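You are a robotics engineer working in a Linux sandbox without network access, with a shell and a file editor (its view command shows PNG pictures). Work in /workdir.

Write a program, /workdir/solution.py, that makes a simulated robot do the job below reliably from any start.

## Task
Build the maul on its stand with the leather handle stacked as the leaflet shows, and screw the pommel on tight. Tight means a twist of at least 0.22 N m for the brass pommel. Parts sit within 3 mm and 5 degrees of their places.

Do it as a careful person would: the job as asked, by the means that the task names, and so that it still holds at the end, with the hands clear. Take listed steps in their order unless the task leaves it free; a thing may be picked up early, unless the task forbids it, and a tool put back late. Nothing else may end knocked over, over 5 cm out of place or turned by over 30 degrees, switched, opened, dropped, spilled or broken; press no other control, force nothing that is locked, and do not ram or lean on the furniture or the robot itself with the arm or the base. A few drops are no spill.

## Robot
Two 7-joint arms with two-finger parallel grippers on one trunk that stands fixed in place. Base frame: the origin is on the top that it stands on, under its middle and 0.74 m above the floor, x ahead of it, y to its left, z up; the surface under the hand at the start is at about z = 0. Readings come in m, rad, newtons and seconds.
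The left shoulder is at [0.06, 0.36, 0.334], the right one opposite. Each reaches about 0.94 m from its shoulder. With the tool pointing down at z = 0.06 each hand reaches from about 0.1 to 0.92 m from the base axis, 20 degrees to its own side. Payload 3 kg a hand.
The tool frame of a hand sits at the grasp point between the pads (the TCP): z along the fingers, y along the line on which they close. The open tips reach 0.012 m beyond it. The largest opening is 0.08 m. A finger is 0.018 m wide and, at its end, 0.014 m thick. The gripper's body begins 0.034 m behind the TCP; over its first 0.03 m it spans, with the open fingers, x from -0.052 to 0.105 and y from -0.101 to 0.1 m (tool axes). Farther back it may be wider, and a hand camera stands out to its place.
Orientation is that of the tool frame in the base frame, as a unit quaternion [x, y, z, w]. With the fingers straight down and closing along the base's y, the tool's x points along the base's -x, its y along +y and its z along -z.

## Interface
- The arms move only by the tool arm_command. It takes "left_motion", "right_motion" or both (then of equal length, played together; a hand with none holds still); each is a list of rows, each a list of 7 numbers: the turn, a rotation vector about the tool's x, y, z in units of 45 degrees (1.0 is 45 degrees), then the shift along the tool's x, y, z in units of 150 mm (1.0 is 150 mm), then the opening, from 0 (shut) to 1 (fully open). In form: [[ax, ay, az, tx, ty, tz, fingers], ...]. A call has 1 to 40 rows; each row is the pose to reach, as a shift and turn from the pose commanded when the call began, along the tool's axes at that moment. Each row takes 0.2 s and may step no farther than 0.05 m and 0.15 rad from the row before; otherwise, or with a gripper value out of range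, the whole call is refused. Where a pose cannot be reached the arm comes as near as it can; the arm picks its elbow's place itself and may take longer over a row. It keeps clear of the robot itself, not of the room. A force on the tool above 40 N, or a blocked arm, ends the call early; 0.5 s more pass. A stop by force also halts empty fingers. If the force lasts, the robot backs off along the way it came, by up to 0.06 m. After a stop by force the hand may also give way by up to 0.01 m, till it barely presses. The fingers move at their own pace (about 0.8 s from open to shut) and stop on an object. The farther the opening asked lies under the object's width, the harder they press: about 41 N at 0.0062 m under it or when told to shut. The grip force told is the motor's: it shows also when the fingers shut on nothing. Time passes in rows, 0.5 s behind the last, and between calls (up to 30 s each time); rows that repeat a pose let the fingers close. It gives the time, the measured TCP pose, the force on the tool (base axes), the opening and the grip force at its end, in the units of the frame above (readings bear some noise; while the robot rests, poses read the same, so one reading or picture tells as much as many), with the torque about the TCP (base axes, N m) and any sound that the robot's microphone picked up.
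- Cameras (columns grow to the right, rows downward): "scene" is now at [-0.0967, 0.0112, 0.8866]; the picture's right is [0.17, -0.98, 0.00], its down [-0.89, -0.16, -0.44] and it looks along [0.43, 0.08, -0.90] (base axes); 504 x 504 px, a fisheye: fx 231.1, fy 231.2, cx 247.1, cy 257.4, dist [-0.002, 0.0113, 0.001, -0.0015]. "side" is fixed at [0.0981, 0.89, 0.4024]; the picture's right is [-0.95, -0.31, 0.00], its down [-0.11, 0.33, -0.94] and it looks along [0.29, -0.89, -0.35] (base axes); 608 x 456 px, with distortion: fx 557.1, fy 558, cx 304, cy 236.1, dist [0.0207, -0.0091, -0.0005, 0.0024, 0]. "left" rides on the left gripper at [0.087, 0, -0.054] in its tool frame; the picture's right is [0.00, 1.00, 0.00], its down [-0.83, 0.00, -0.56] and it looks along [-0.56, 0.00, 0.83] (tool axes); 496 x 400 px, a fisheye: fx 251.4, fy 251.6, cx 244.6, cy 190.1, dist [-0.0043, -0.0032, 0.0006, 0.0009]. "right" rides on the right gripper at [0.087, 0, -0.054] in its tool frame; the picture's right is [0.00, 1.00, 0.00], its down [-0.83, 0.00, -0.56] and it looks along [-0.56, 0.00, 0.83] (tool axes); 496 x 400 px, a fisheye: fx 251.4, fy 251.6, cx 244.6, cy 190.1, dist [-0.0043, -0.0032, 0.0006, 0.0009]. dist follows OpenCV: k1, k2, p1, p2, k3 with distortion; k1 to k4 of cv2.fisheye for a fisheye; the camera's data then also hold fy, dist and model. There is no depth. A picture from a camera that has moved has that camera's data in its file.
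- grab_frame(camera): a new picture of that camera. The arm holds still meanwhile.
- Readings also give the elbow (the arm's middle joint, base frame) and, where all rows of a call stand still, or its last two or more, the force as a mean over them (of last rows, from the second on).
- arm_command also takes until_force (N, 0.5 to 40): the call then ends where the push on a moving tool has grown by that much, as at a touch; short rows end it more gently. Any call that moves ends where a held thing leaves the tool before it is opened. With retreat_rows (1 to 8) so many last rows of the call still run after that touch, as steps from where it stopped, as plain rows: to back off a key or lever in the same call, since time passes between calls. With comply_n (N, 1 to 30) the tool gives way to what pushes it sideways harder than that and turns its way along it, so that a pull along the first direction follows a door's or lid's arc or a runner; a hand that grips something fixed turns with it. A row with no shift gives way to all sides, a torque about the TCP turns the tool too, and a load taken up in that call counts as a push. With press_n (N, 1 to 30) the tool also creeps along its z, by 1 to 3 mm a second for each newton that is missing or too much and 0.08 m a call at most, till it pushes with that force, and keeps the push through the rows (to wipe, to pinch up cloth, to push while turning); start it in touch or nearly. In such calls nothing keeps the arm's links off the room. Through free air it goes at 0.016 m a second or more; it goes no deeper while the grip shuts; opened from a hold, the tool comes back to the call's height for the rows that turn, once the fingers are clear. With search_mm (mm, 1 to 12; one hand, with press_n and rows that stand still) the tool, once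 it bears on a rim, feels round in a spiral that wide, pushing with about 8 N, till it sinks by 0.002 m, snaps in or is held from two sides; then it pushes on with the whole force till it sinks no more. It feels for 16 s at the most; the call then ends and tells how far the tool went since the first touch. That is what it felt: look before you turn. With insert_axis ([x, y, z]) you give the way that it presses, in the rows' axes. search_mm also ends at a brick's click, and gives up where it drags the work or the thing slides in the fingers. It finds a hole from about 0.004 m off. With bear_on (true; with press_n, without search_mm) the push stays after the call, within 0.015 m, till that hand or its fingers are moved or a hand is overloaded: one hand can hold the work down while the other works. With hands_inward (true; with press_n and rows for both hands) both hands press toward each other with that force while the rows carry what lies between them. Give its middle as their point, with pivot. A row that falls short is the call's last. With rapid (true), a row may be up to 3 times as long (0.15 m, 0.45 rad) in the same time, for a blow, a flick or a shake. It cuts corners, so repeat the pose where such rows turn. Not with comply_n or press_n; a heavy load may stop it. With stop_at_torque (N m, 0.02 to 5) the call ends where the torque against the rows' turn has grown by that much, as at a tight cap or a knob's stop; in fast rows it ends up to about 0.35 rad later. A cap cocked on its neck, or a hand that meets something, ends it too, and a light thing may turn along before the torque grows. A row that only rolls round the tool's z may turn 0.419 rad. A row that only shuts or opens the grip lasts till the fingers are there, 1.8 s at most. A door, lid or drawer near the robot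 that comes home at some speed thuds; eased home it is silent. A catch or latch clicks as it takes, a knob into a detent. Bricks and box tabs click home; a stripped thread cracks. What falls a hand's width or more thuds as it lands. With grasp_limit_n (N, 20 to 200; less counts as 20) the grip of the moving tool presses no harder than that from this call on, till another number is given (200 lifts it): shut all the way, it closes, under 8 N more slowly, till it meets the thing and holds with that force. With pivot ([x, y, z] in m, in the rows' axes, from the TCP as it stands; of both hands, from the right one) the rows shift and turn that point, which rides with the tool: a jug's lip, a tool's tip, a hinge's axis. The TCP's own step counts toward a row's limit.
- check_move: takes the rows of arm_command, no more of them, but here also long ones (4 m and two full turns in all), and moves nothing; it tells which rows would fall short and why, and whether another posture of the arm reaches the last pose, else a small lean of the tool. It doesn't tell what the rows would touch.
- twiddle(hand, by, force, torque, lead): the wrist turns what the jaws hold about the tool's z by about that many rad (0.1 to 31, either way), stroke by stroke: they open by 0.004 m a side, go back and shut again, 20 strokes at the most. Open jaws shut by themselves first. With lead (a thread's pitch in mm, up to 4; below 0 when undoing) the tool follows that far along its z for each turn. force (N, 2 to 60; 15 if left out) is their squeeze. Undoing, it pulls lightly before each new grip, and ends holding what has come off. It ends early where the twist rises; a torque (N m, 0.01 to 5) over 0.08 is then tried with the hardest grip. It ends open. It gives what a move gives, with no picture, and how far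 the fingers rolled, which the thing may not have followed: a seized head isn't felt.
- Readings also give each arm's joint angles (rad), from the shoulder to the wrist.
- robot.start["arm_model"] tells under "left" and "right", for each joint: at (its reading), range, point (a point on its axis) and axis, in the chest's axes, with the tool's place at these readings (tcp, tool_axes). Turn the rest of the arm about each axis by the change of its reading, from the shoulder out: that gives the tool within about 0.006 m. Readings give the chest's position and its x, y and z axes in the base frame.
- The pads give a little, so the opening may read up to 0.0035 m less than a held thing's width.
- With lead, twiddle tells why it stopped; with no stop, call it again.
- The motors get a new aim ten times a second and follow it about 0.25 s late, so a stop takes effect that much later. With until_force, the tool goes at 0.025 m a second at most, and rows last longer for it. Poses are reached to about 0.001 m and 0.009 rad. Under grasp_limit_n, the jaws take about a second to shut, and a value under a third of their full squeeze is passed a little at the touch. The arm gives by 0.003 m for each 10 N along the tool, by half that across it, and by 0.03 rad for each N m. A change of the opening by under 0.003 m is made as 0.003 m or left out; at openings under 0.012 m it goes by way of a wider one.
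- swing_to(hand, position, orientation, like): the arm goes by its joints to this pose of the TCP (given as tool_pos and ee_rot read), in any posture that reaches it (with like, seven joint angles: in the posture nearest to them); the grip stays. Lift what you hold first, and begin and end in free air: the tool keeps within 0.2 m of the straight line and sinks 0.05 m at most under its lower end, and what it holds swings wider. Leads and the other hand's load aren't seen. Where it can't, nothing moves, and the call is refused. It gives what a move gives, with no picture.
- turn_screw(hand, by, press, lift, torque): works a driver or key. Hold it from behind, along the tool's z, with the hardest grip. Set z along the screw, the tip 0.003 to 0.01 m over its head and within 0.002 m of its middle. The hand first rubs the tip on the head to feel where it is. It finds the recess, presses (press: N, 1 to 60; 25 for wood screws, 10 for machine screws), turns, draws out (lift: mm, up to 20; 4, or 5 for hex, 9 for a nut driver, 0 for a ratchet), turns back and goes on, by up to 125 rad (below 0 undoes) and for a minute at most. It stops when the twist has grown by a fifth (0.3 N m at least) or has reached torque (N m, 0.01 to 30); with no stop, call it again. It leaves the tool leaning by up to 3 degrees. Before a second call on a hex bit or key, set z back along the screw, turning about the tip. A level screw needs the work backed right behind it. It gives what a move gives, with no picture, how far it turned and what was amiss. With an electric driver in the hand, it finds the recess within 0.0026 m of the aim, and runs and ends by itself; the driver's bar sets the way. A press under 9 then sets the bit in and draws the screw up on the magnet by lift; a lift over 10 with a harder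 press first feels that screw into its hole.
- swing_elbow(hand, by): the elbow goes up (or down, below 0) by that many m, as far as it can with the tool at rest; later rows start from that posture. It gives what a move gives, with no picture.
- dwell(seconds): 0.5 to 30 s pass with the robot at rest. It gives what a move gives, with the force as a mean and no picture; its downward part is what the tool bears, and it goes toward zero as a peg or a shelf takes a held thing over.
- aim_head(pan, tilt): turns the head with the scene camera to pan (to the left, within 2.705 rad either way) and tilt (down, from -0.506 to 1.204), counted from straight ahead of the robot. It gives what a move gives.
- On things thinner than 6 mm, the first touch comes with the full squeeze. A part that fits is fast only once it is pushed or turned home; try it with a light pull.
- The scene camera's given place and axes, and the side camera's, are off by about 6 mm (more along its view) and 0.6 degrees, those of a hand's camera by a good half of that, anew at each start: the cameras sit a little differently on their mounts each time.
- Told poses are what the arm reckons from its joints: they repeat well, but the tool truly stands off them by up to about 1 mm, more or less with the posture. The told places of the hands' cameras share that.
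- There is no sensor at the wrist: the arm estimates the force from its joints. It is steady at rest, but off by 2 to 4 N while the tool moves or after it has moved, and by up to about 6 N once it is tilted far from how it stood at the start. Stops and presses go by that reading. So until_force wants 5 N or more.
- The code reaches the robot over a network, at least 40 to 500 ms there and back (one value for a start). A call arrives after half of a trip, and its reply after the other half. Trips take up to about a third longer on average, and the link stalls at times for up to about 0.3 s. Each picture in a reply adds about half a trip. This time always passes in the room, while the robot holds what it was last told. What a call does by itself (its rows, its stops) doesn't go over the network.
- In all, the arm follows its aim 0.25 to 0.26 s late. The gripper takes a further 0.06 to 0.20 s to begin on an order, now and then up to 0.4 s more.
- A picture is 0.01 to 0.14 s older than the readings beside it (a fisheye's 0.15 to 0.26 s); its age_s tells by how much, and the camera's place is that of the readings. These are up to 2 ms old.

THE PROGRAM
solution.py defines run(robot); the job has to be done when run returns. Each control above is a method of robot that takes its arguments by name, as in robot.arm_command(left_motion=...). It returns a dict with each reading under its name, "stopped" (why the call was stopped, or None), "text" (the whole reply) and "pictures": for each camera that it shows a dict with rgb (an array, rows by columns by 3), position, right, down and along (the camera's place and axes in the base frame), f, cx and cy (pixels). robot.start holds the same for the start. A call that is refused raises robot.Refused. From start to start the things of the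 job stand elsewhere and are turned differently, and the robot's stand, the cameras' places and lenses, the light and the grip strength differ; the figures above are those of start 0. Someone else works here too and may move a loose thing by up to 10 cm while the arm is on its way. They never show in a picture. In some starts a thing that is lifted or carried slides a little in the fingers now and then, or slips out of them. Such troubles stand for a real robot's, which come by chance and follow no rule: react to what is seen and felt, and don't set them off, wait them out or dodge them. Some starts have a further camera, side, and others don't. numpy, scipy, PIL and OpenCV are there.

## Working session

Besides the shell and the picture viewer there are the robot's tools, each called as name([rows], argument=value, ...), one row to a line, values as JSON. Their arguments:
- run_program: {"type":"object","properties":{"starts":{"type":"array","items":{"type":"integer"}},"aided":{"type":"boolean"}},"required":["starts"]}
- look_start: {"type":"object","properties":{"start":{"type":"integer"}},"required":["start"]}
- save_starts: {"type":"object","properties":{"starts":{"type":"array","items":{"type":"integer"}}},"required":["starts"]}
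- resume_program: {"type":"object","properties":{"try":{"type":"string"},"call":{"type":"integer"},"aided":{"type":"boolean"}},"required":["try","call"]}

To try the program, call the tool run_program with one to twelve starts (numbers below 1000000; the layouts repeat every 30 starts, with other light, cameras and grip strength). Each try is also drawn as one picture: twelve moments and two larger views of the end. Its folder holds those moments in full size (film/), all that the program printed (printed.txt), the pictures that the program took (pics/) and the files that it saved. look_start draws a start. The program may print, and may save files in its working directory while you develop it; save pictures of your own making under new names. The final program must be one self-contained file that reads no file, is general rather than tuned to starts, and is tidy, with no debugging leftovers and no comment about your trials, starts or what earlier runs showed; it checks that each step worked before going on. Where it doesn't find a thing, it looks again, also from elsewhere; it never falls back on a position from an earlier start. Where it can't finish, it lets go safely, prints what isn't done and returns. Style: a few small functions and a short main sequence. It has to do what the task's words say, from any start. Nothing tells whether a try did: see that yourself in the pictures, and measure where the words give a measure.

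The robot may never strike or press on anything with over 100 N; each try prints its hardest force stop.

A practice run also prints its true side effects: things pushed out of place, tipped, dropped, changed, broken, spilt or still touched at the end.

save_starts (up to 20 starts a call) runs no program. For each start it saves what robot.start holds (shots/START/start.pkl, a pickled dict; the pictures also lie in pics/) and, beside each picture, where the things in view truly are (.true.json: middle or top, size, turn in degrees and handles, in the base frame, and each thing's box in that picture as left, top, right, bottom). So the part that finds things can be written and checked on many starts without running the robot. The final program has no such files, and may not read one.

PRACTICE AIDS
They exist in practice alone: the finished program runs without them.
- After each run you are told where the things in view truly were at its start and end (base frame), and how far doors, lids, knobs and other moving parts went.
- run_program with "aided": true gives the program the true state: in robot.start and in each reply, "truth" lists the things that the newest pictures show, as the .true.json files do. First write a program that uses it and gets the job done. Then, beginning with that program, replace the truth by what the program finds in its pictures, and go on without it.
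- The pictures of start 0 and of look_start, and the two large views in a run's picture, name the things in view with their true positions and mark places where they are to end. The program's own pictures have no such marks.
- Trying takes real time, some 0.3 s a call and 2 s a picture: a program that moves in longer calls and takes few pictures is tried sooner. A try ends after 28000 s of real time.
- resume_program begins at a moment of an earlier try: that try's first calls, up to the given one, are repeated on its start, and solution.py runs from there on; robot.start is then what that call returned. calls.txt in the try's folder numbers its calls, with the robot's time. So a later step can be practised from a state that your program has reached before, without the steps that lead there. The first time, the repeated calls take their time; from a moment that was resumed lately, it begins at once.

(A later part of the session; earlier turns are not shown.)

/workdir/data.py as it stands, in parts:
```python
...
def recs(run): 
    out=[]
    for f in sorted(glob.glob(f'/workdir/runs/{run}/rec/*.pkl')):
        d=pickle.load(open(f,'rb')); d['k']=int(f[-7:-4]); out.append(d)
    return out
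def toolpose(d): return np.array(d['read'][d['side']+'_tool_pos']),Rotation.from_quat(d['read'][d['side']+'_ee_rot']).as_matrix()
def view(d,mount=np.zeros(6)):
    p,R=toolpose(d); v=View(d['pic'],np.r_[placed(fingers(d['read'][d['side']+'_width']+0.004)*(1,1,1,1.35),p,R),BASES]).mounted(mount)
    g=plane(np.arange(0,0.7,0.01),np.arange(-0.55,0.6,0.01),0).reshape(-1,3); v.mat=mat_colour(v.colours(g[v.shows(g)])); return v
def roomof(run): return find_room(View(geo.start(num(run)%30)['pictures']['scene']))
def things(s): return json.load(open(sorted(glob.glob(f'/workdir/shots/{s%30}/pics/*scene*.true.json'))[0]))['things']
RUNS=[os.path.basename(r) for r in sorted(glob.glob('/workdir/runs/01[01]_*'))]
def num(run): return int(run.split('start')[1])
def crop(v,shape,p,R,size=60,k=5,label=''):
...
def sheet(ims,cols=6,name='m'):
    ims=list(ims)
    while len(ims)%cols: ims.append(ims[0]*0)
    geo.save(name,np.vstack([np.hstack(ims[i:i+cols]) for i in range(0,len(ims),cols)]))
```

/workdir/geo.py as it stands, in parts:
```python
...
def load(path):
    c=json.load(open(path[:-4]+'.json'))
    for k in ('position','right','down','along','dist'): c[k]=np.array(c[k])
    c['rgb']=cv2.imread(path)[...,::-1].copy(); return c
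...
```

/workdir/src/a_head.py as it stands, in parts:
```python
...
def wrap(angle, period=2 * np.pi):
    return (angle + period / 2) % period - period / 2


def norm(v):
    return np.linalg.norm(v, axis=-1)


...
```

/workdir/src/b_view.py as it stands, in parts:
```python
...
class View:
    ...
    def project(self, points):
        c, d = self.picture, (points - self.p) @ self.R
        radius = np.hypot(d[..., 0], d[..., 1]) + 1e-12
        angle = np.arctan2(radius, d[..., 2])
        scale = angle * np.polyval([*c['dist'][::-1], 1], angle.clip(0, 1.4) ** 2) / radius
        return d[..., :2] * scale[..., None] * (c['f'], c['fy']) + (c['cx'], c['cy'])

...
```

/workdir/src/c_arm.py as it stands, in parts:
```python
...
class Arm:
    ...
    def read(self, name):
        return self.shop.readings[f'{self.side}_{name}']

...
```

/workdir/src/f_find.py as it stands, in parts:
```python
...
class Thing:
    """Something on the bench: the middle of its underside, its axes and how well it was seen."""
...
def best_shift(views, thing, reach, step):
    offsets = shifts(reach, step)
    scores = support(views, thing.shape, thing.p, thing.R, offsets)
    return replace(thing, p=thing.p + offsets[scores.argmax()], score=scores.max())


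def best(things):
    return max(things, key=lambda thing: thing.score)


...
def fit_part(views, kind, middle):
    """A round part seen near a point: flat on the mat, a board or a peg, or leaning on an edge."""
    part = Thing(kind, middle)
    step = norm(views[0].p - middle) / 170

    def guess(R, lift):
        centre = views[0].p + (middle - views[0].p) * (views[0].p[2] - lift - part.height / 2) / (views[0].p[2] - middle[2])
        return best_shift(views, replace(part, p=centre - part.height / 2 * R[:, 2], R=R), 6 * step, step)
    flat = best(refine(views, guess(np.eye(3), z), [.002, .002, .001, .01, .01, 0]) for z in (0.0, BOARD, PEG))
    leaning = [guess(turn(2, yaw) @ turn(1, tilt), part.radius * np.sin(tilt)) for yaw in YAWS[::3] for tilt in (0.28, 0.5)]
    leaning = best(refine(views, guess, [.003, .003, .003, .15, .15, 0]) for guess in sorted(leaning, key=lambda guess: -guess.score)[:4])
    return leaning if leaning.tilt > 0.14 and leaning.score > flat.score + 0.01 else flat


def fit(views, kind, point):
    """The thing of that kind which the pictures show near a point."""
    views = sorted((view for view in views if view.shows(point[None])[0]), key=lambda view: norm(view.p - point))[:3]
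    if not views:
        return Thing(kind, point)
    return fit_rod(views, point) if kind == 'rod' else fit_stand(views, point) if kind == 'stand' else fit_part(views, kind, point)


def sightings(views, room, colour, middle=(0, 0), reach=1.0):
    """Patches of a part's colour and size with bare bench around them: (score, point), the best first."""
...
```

View /workdir/v/m.png

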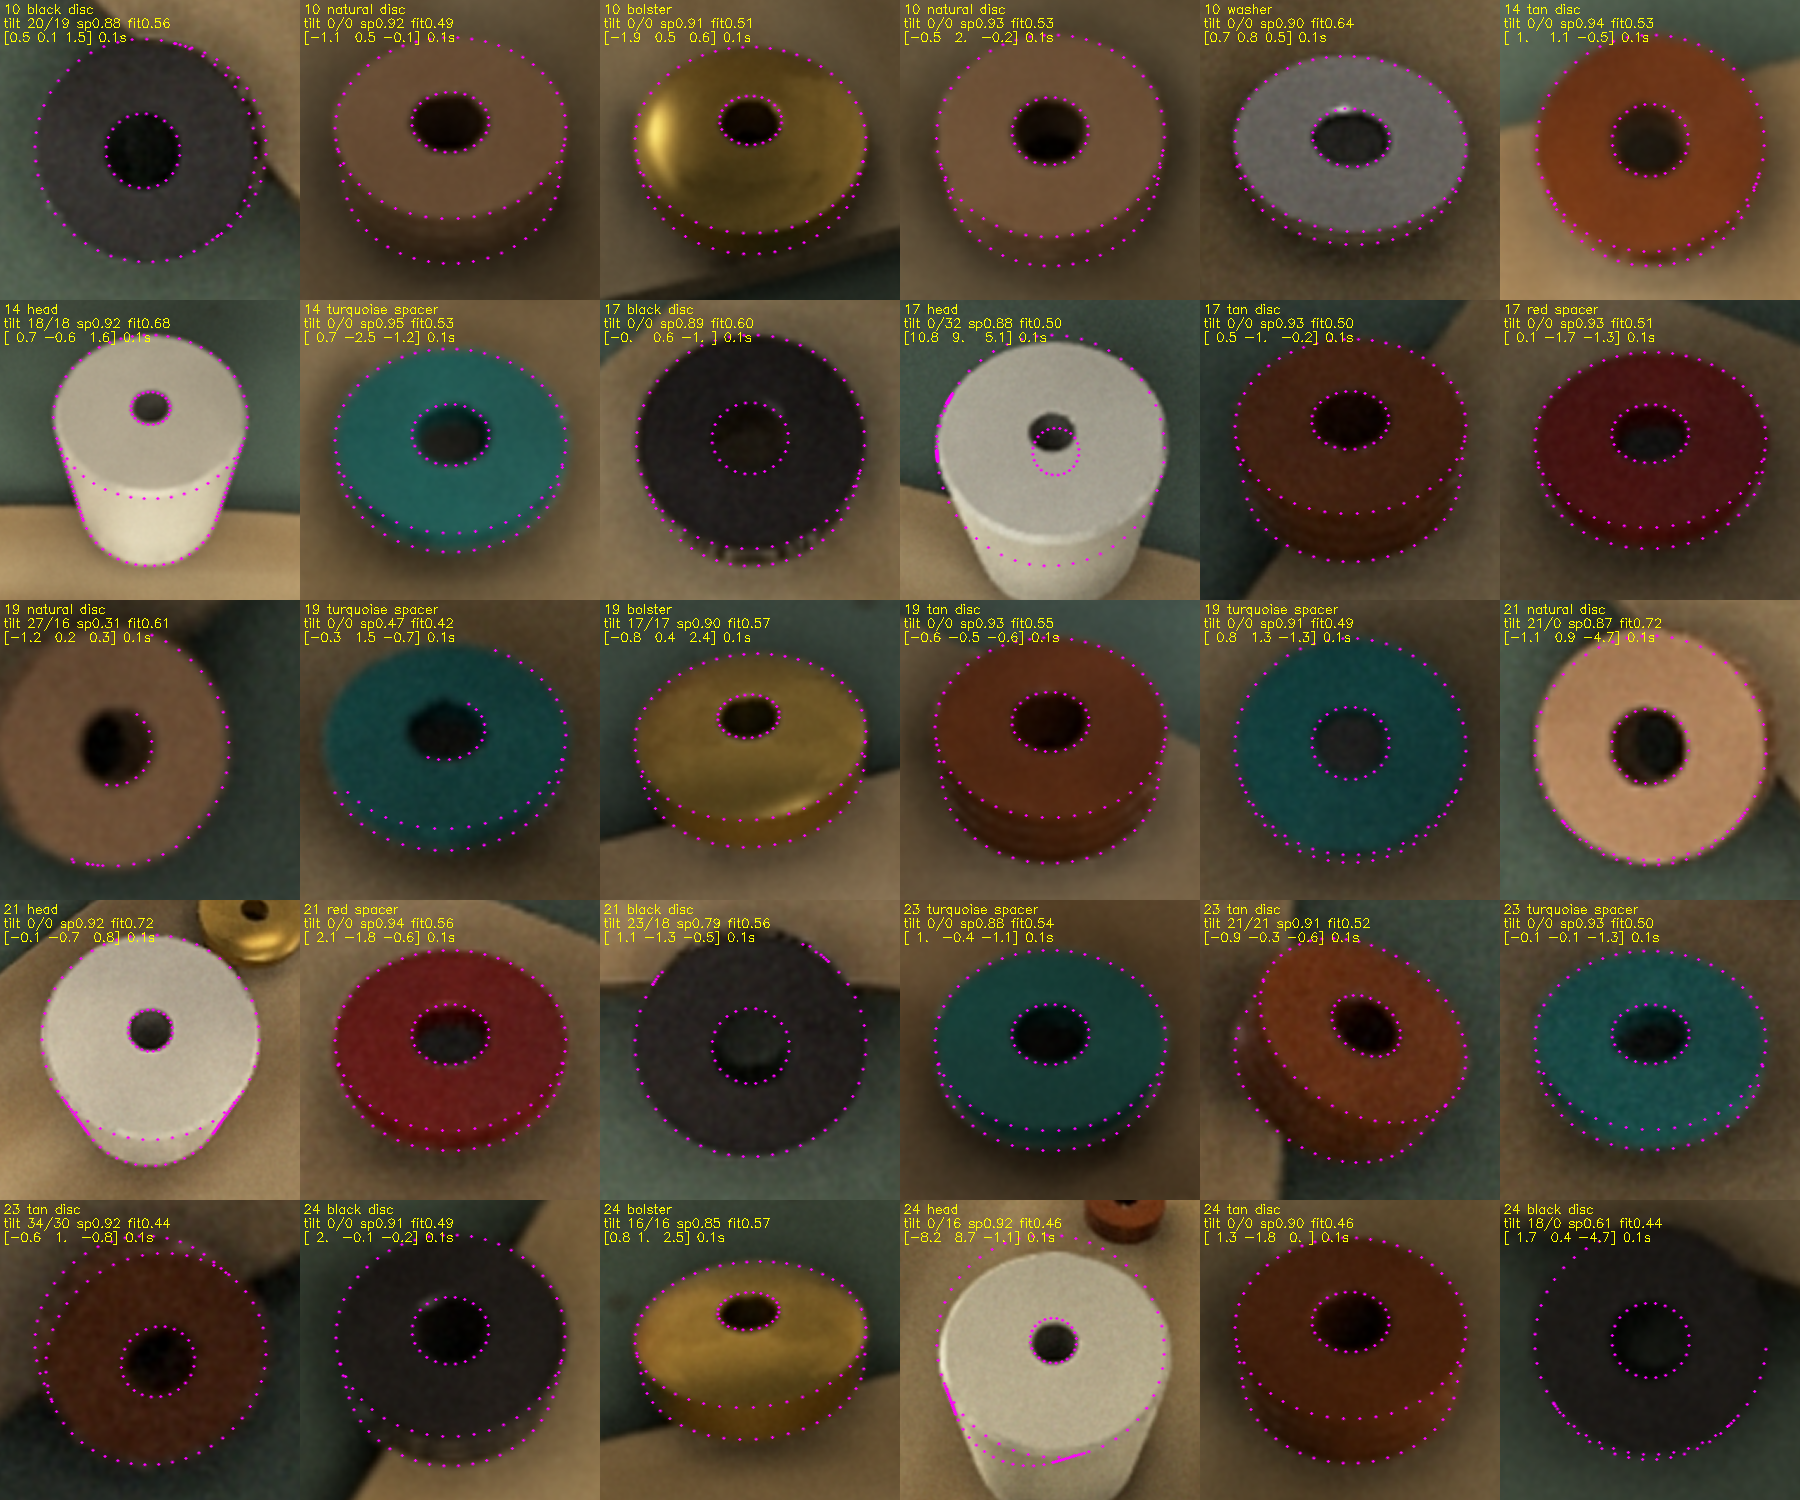

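```bash
cd /workdir && python3 - <<'E'
s=open('src/f_find.py').read()
s=s.replace('''        centre = views[0].p + (middle - views[0].p) * (views[0].p[2] - lift - part.height / 2) / (views[0].p[2] - middle[2])
        return best_shift(views, replace(part, p=centre - part.height / 2 * R[:, 2], R=R), 6 * step, step)
''','''        top = eye + (middle - eye) * (eye[2] - lift - part.height * R[2, 2]) / (eye[2] - middle[2])
        return best_shift(views, replace(part, p=top - part.height * R[:, 2], R=R), 8 * step, step)
''').replace('''    part = Thing(kind, middle)
    step = norm(views[0].p - middle) / 170''','''    part, eye = Thing(kind, middle), views[0].p
    step = norm(eye - middle) / 170''')
open('src/f_find.py','w').write(s)
E
cat > t3.py <<'E'
from cal import *
M=pickle.load(open('mounts.pkl','rb')); ims=[]
for run in RUNS:
    room=roomof(run); T=things(num(run)); D=recs(run); V=[view(d,M[run,d['side']]) for d in D[:6]]
    st=fit(V,'stand',sightings(V,room,'blue')[0][1]); c=np.array(T[1]['centre'])
    rod=best(fit(V,'rod',p) for s,p in sightings(V,room,'brass')[:4])
    hd=fit(V,'head',sightings(V,room,'white')[0][1])
    o='%s stand %s %.1f %.2f | head %s t%d/%.0f | rod %s t%d/%.0f %.2f'%(run[9:],((st.p-T[0]['centre'])[:2]*1e3).round(1),np.degrees(wrap(np.arctan2(st.R[1,0],st.R[0,0])-np.radians(T[0]['yaw']),np.pi/3)),st.score,(((hd.p+hd.top)/2-T[2]['centre'])*1e3).round(0),T[2]['tilt'],np.degrees(hd.tilt),(((rod.p+rod.top)/2-c)*1e3).round(1),T[1]['tilt'],np.degrees(rod.tilt),rod.score)
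    W=[view(d,M[run,d['side']]) for d in D if 'rodview' in d['tag']]
    if W:
        S=sightings(W,room,'brass',rod.p[:2],0.05); r2=fit(W,'rod',S[0][1]) if S else rod
        o+=' | close%d %s t%.1f %.2f'%(len(W),(((r2.p+r2.top)/2-c)*1e3).round(1),np.degrees(r2.tilt),r2.score)
        ims+=[crop(w,r2.shape,r2.p,r2.R,label=run[9:]) for w in W]
    print(o)
sheet(ims,5)
E
python3 t3.py
```

```text
0 stand [ 0.6 -0.6] 0.3 0.75 | head [-1. -0.  1.] t0/0 | rod [-0.9 -0.1  2.2] t0/0 0.63
16 stand [-0.1 -1.2] 0.2 0.72 | head [-0.  0.  1.] t0/0 | rod [-0.1 -0.7  0.9] t112/113 0.53
3 stand [-0.5 -1.2] -0.3 0.80 | head [-0.  1.  0.] t0/0 | rod [-0.3  1.7 -1.7] t95/95 0.58
10 stand [-0.4  0.9] -1.9 0.61 | head [-0. -1. -1.] t0/0 | rod [0.3 2.  0.5] t95/95 0.52 | close2 [ 0.2 -0.6 -0.1] t95.5 0.51
14 stand [ 0.5 -0.1] 0.8 0.76 | head [-0. -1.  1.] t18/17 | rod [-0.4 -1.2  0.8] t0/0 0.53 | close1 [ 0.4 -1.5 -0.6] t0.1 0.45
17 stand [-0.6  1. ] 0.5 0.74 | head [-0. -0.  1.] t0/0 | rod [-0.9  0.1  4.8] t102/101 0.57 | close2 [ 0.3 -0.3 -2.4] t102.3 0.60
19 stand [-0.   0.1] -0.7 0.69 | head [-2.  1.  1.] t0/0 | rod [-0.8  0.5  1.7] t0/0 0.52 | close1 [-0.9  0.5 -8.8] t0.3 0.51
21 stand [ 0.7 -0.7] 0.8 0.73 | head [-2.  0.  1.] t0/0 | rod [-0.9  0.2  2.1] t0/0 0.55 | close1 [-1.6  0.6 -0.5] t0.5 0.44
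23 stand [ 0.1 -0.3] -0.3 0.75 | head [-2.  1.  1.] t0/0 | rod [-0.9  0.5 -1.3] t95/95 0.58 | close2 [-1.9  0.4 -0.5] t95.1 0.55
24 stand [-0.6 -0.9] -0.3 0.69 | head [-0.  2. -1.] t0/0 | rod [-1.6  2.7  2.6] t103/102 0.48 | close2 [ 0.7  0.9 -0.6] t103.0 0.49
25 stand [-0.4 -0.1] -0.4 0.72 | head [-2.  2.  2.] t17/16 | rod [ 0.4  1.6 -2.9] t0/0 0.63 | close1 [ 0.4  1.8 -0.7] t0.6 0.42
26 stand [ 0.3 -0.6] -0.7 0.73 | head [-1.  0.  1.] t0/0 | rod [-0.4  0.9 -0.2] t95/95 0.53 | close2 [-0.6  0.1 -0.7] t95.7 0.49
5 stand [-1.6 -0.4] -0.9 0.73 | head [0. 2. 2.] t15/14 | rod [0.6 0.2 2.3] t0/0 0.58 | close1 [ 0.3  0.9 -0.6] t0.5 0.41
6 stand [-0.  -0.3] 0.4 0.76 | head [-1. -1.  3.] t15/14 | rod [-1.  -0.5  1.3] t94/95 0.57 | close2 [-0.5 -0.8  0.8] t94.0 0.55
8 stand [-0.8 -0.5] -0.8 0.73 | head [-1. -1.  1.] t0/0 | rod [-0.9  1.4  0.6] t95/95 0.60 | close2 [-0.5  0.2 -0.7] t94.9 0.57
```

View /workdir/v/m.png

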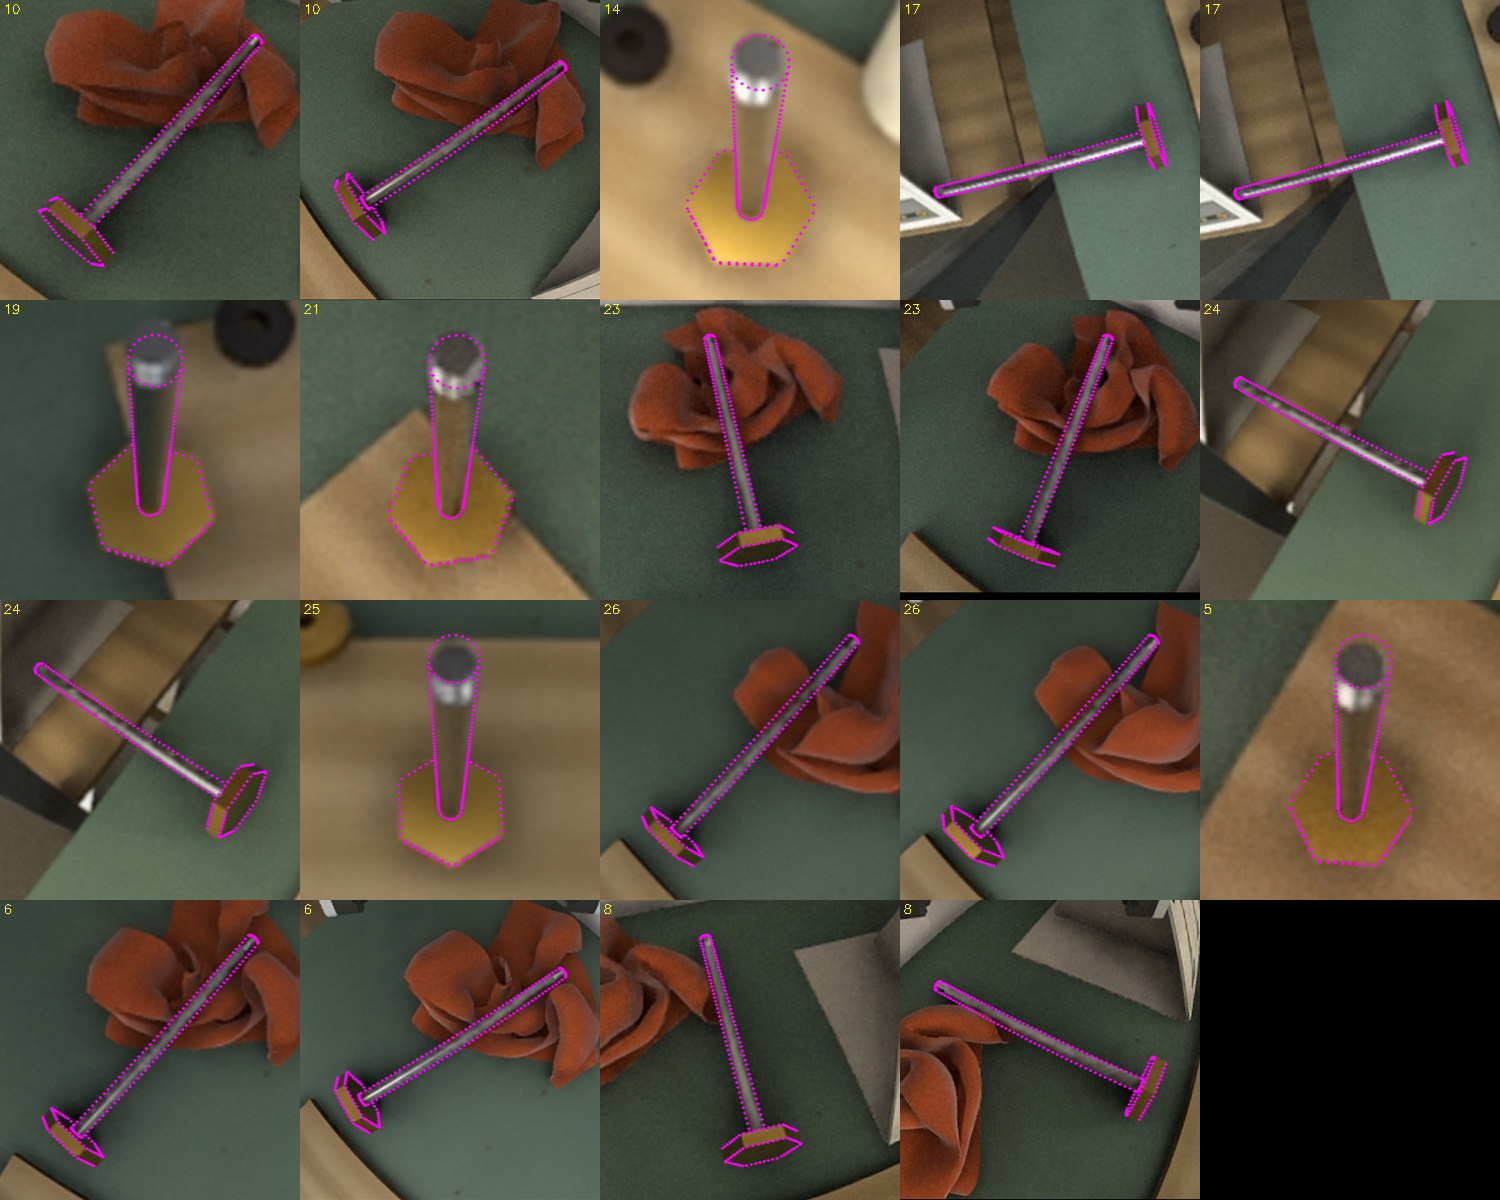

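```bash
cd /workdir && cat > t2.py <<'E'
from cal import *
M=pickle.load(open('mounts.pkl','rb')); ims=[]
st=things(0)[0]; c=np.r_[st['centre'][:2],0.018]
for run in('013_start0','015_start0'):
  for d in recs(run):
    if d['side']=='scene': continue
    p,R=toolpose(d)
    if norm(p[:2]-c[:2])>0.06: continue
    v=view(d,M['010_start0',d['side']]); uv=v.project(c+0.19*UP); k=2.2
    Mx=np.array([[-k,0,150+k*uv[0]],[0,-k,130+k*uv[1]]]); im=cv2.warpAffine(v.picture['rgb'],Mx,(300,300),flags=cv2.INTER_CUBIC)
    cv2.putText(im,'%s/%d z%.3f w%.3f'%(run[:3],d['k'],p[2],d['read'][d['side']+'_width']),(3,13),0,0.42,(255,255,0),1); ims.append(im)
print(len(ims)); sheet(ims[:36],6)
E
python3 t2.py
```

```text
Traceback (most recent call last):
  File "/workdir/t2.py", line 7, in <module>
    p,R=toolpose(d)
        ~~~~~~~~^^^
  File "/workdir/data.py", line 8, in toolpose
    def toolpose(d): return np.array(d['read'][d['side']+'_tool_pos']),Rotation.from_quat(d['read'][d['side']+'_ee_rot']).as_matrix()
                                     ~~~~~~~~~^^^^^^^^^^^^^^^^^^^^^^^
KeyError: 'side_tool_pos'
```

View /workdir/v/m.png

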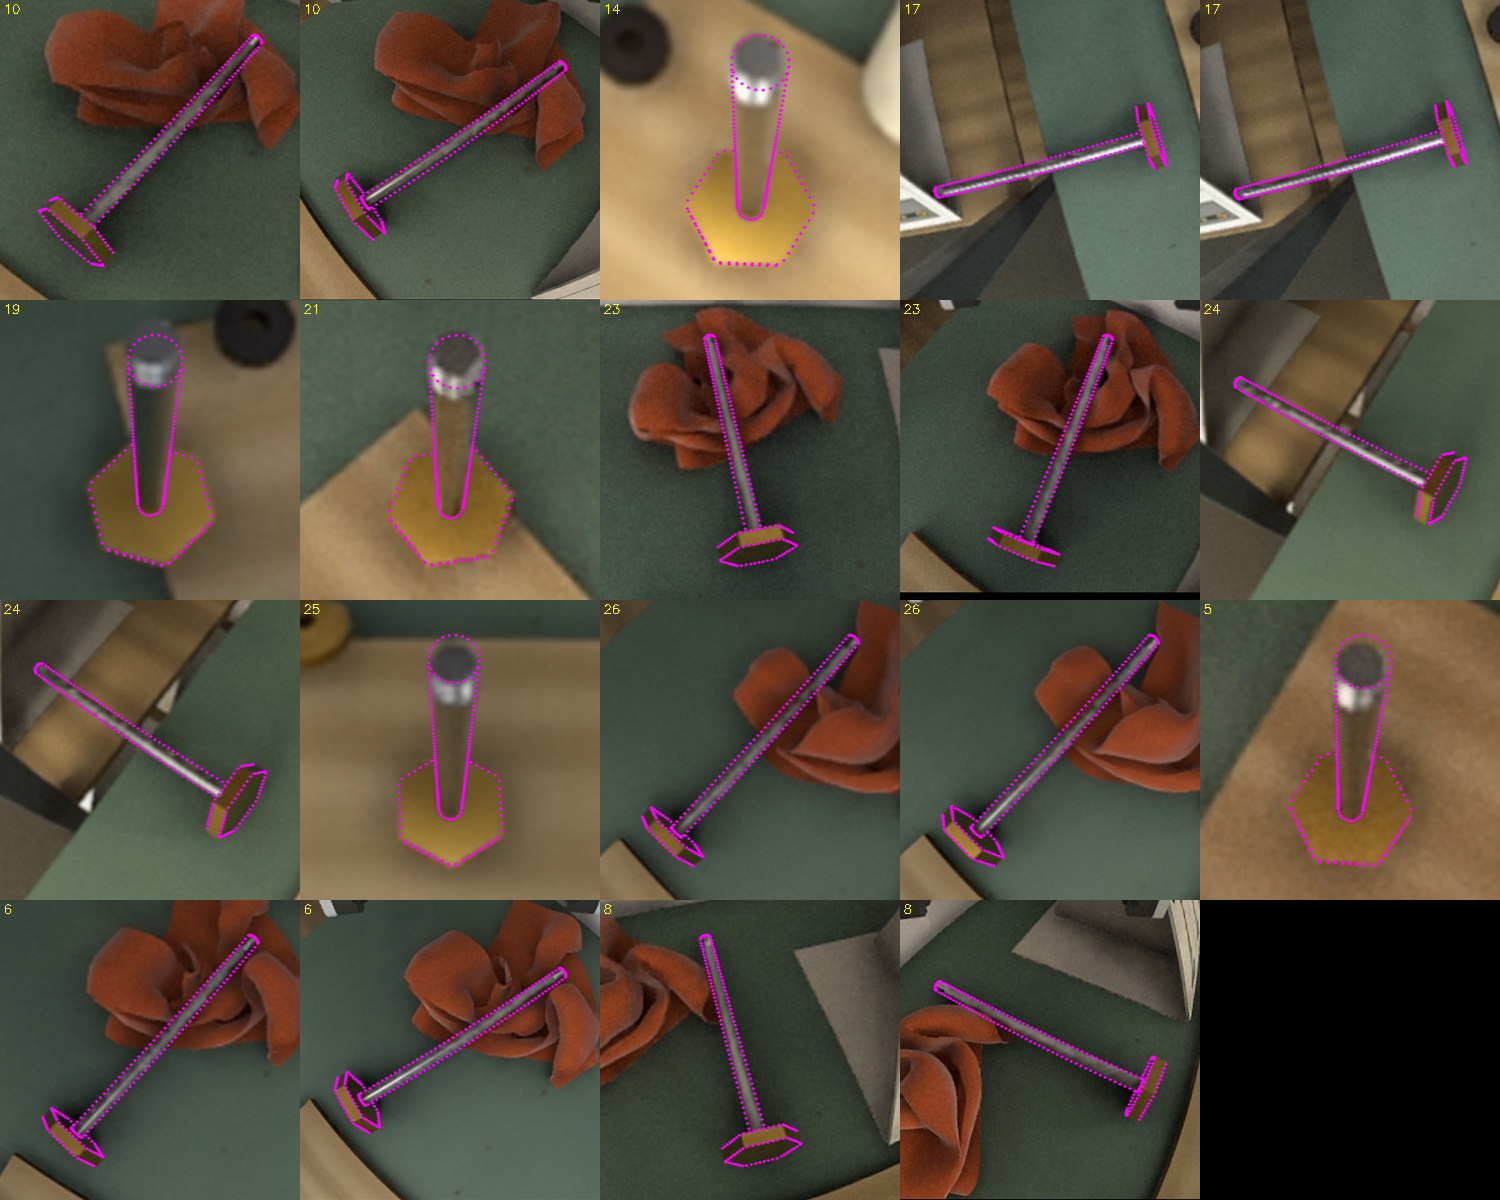

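```bash
cd /workdir && sed -i "s/if d\['side'\]=='scene': continue/if d['side'] not in('left','right'): continue/; s/sheet(ims\[:36\],6)/sheet(ims[:24:1],6)/" t2.py && python3 t2.py
```

```text
38
```

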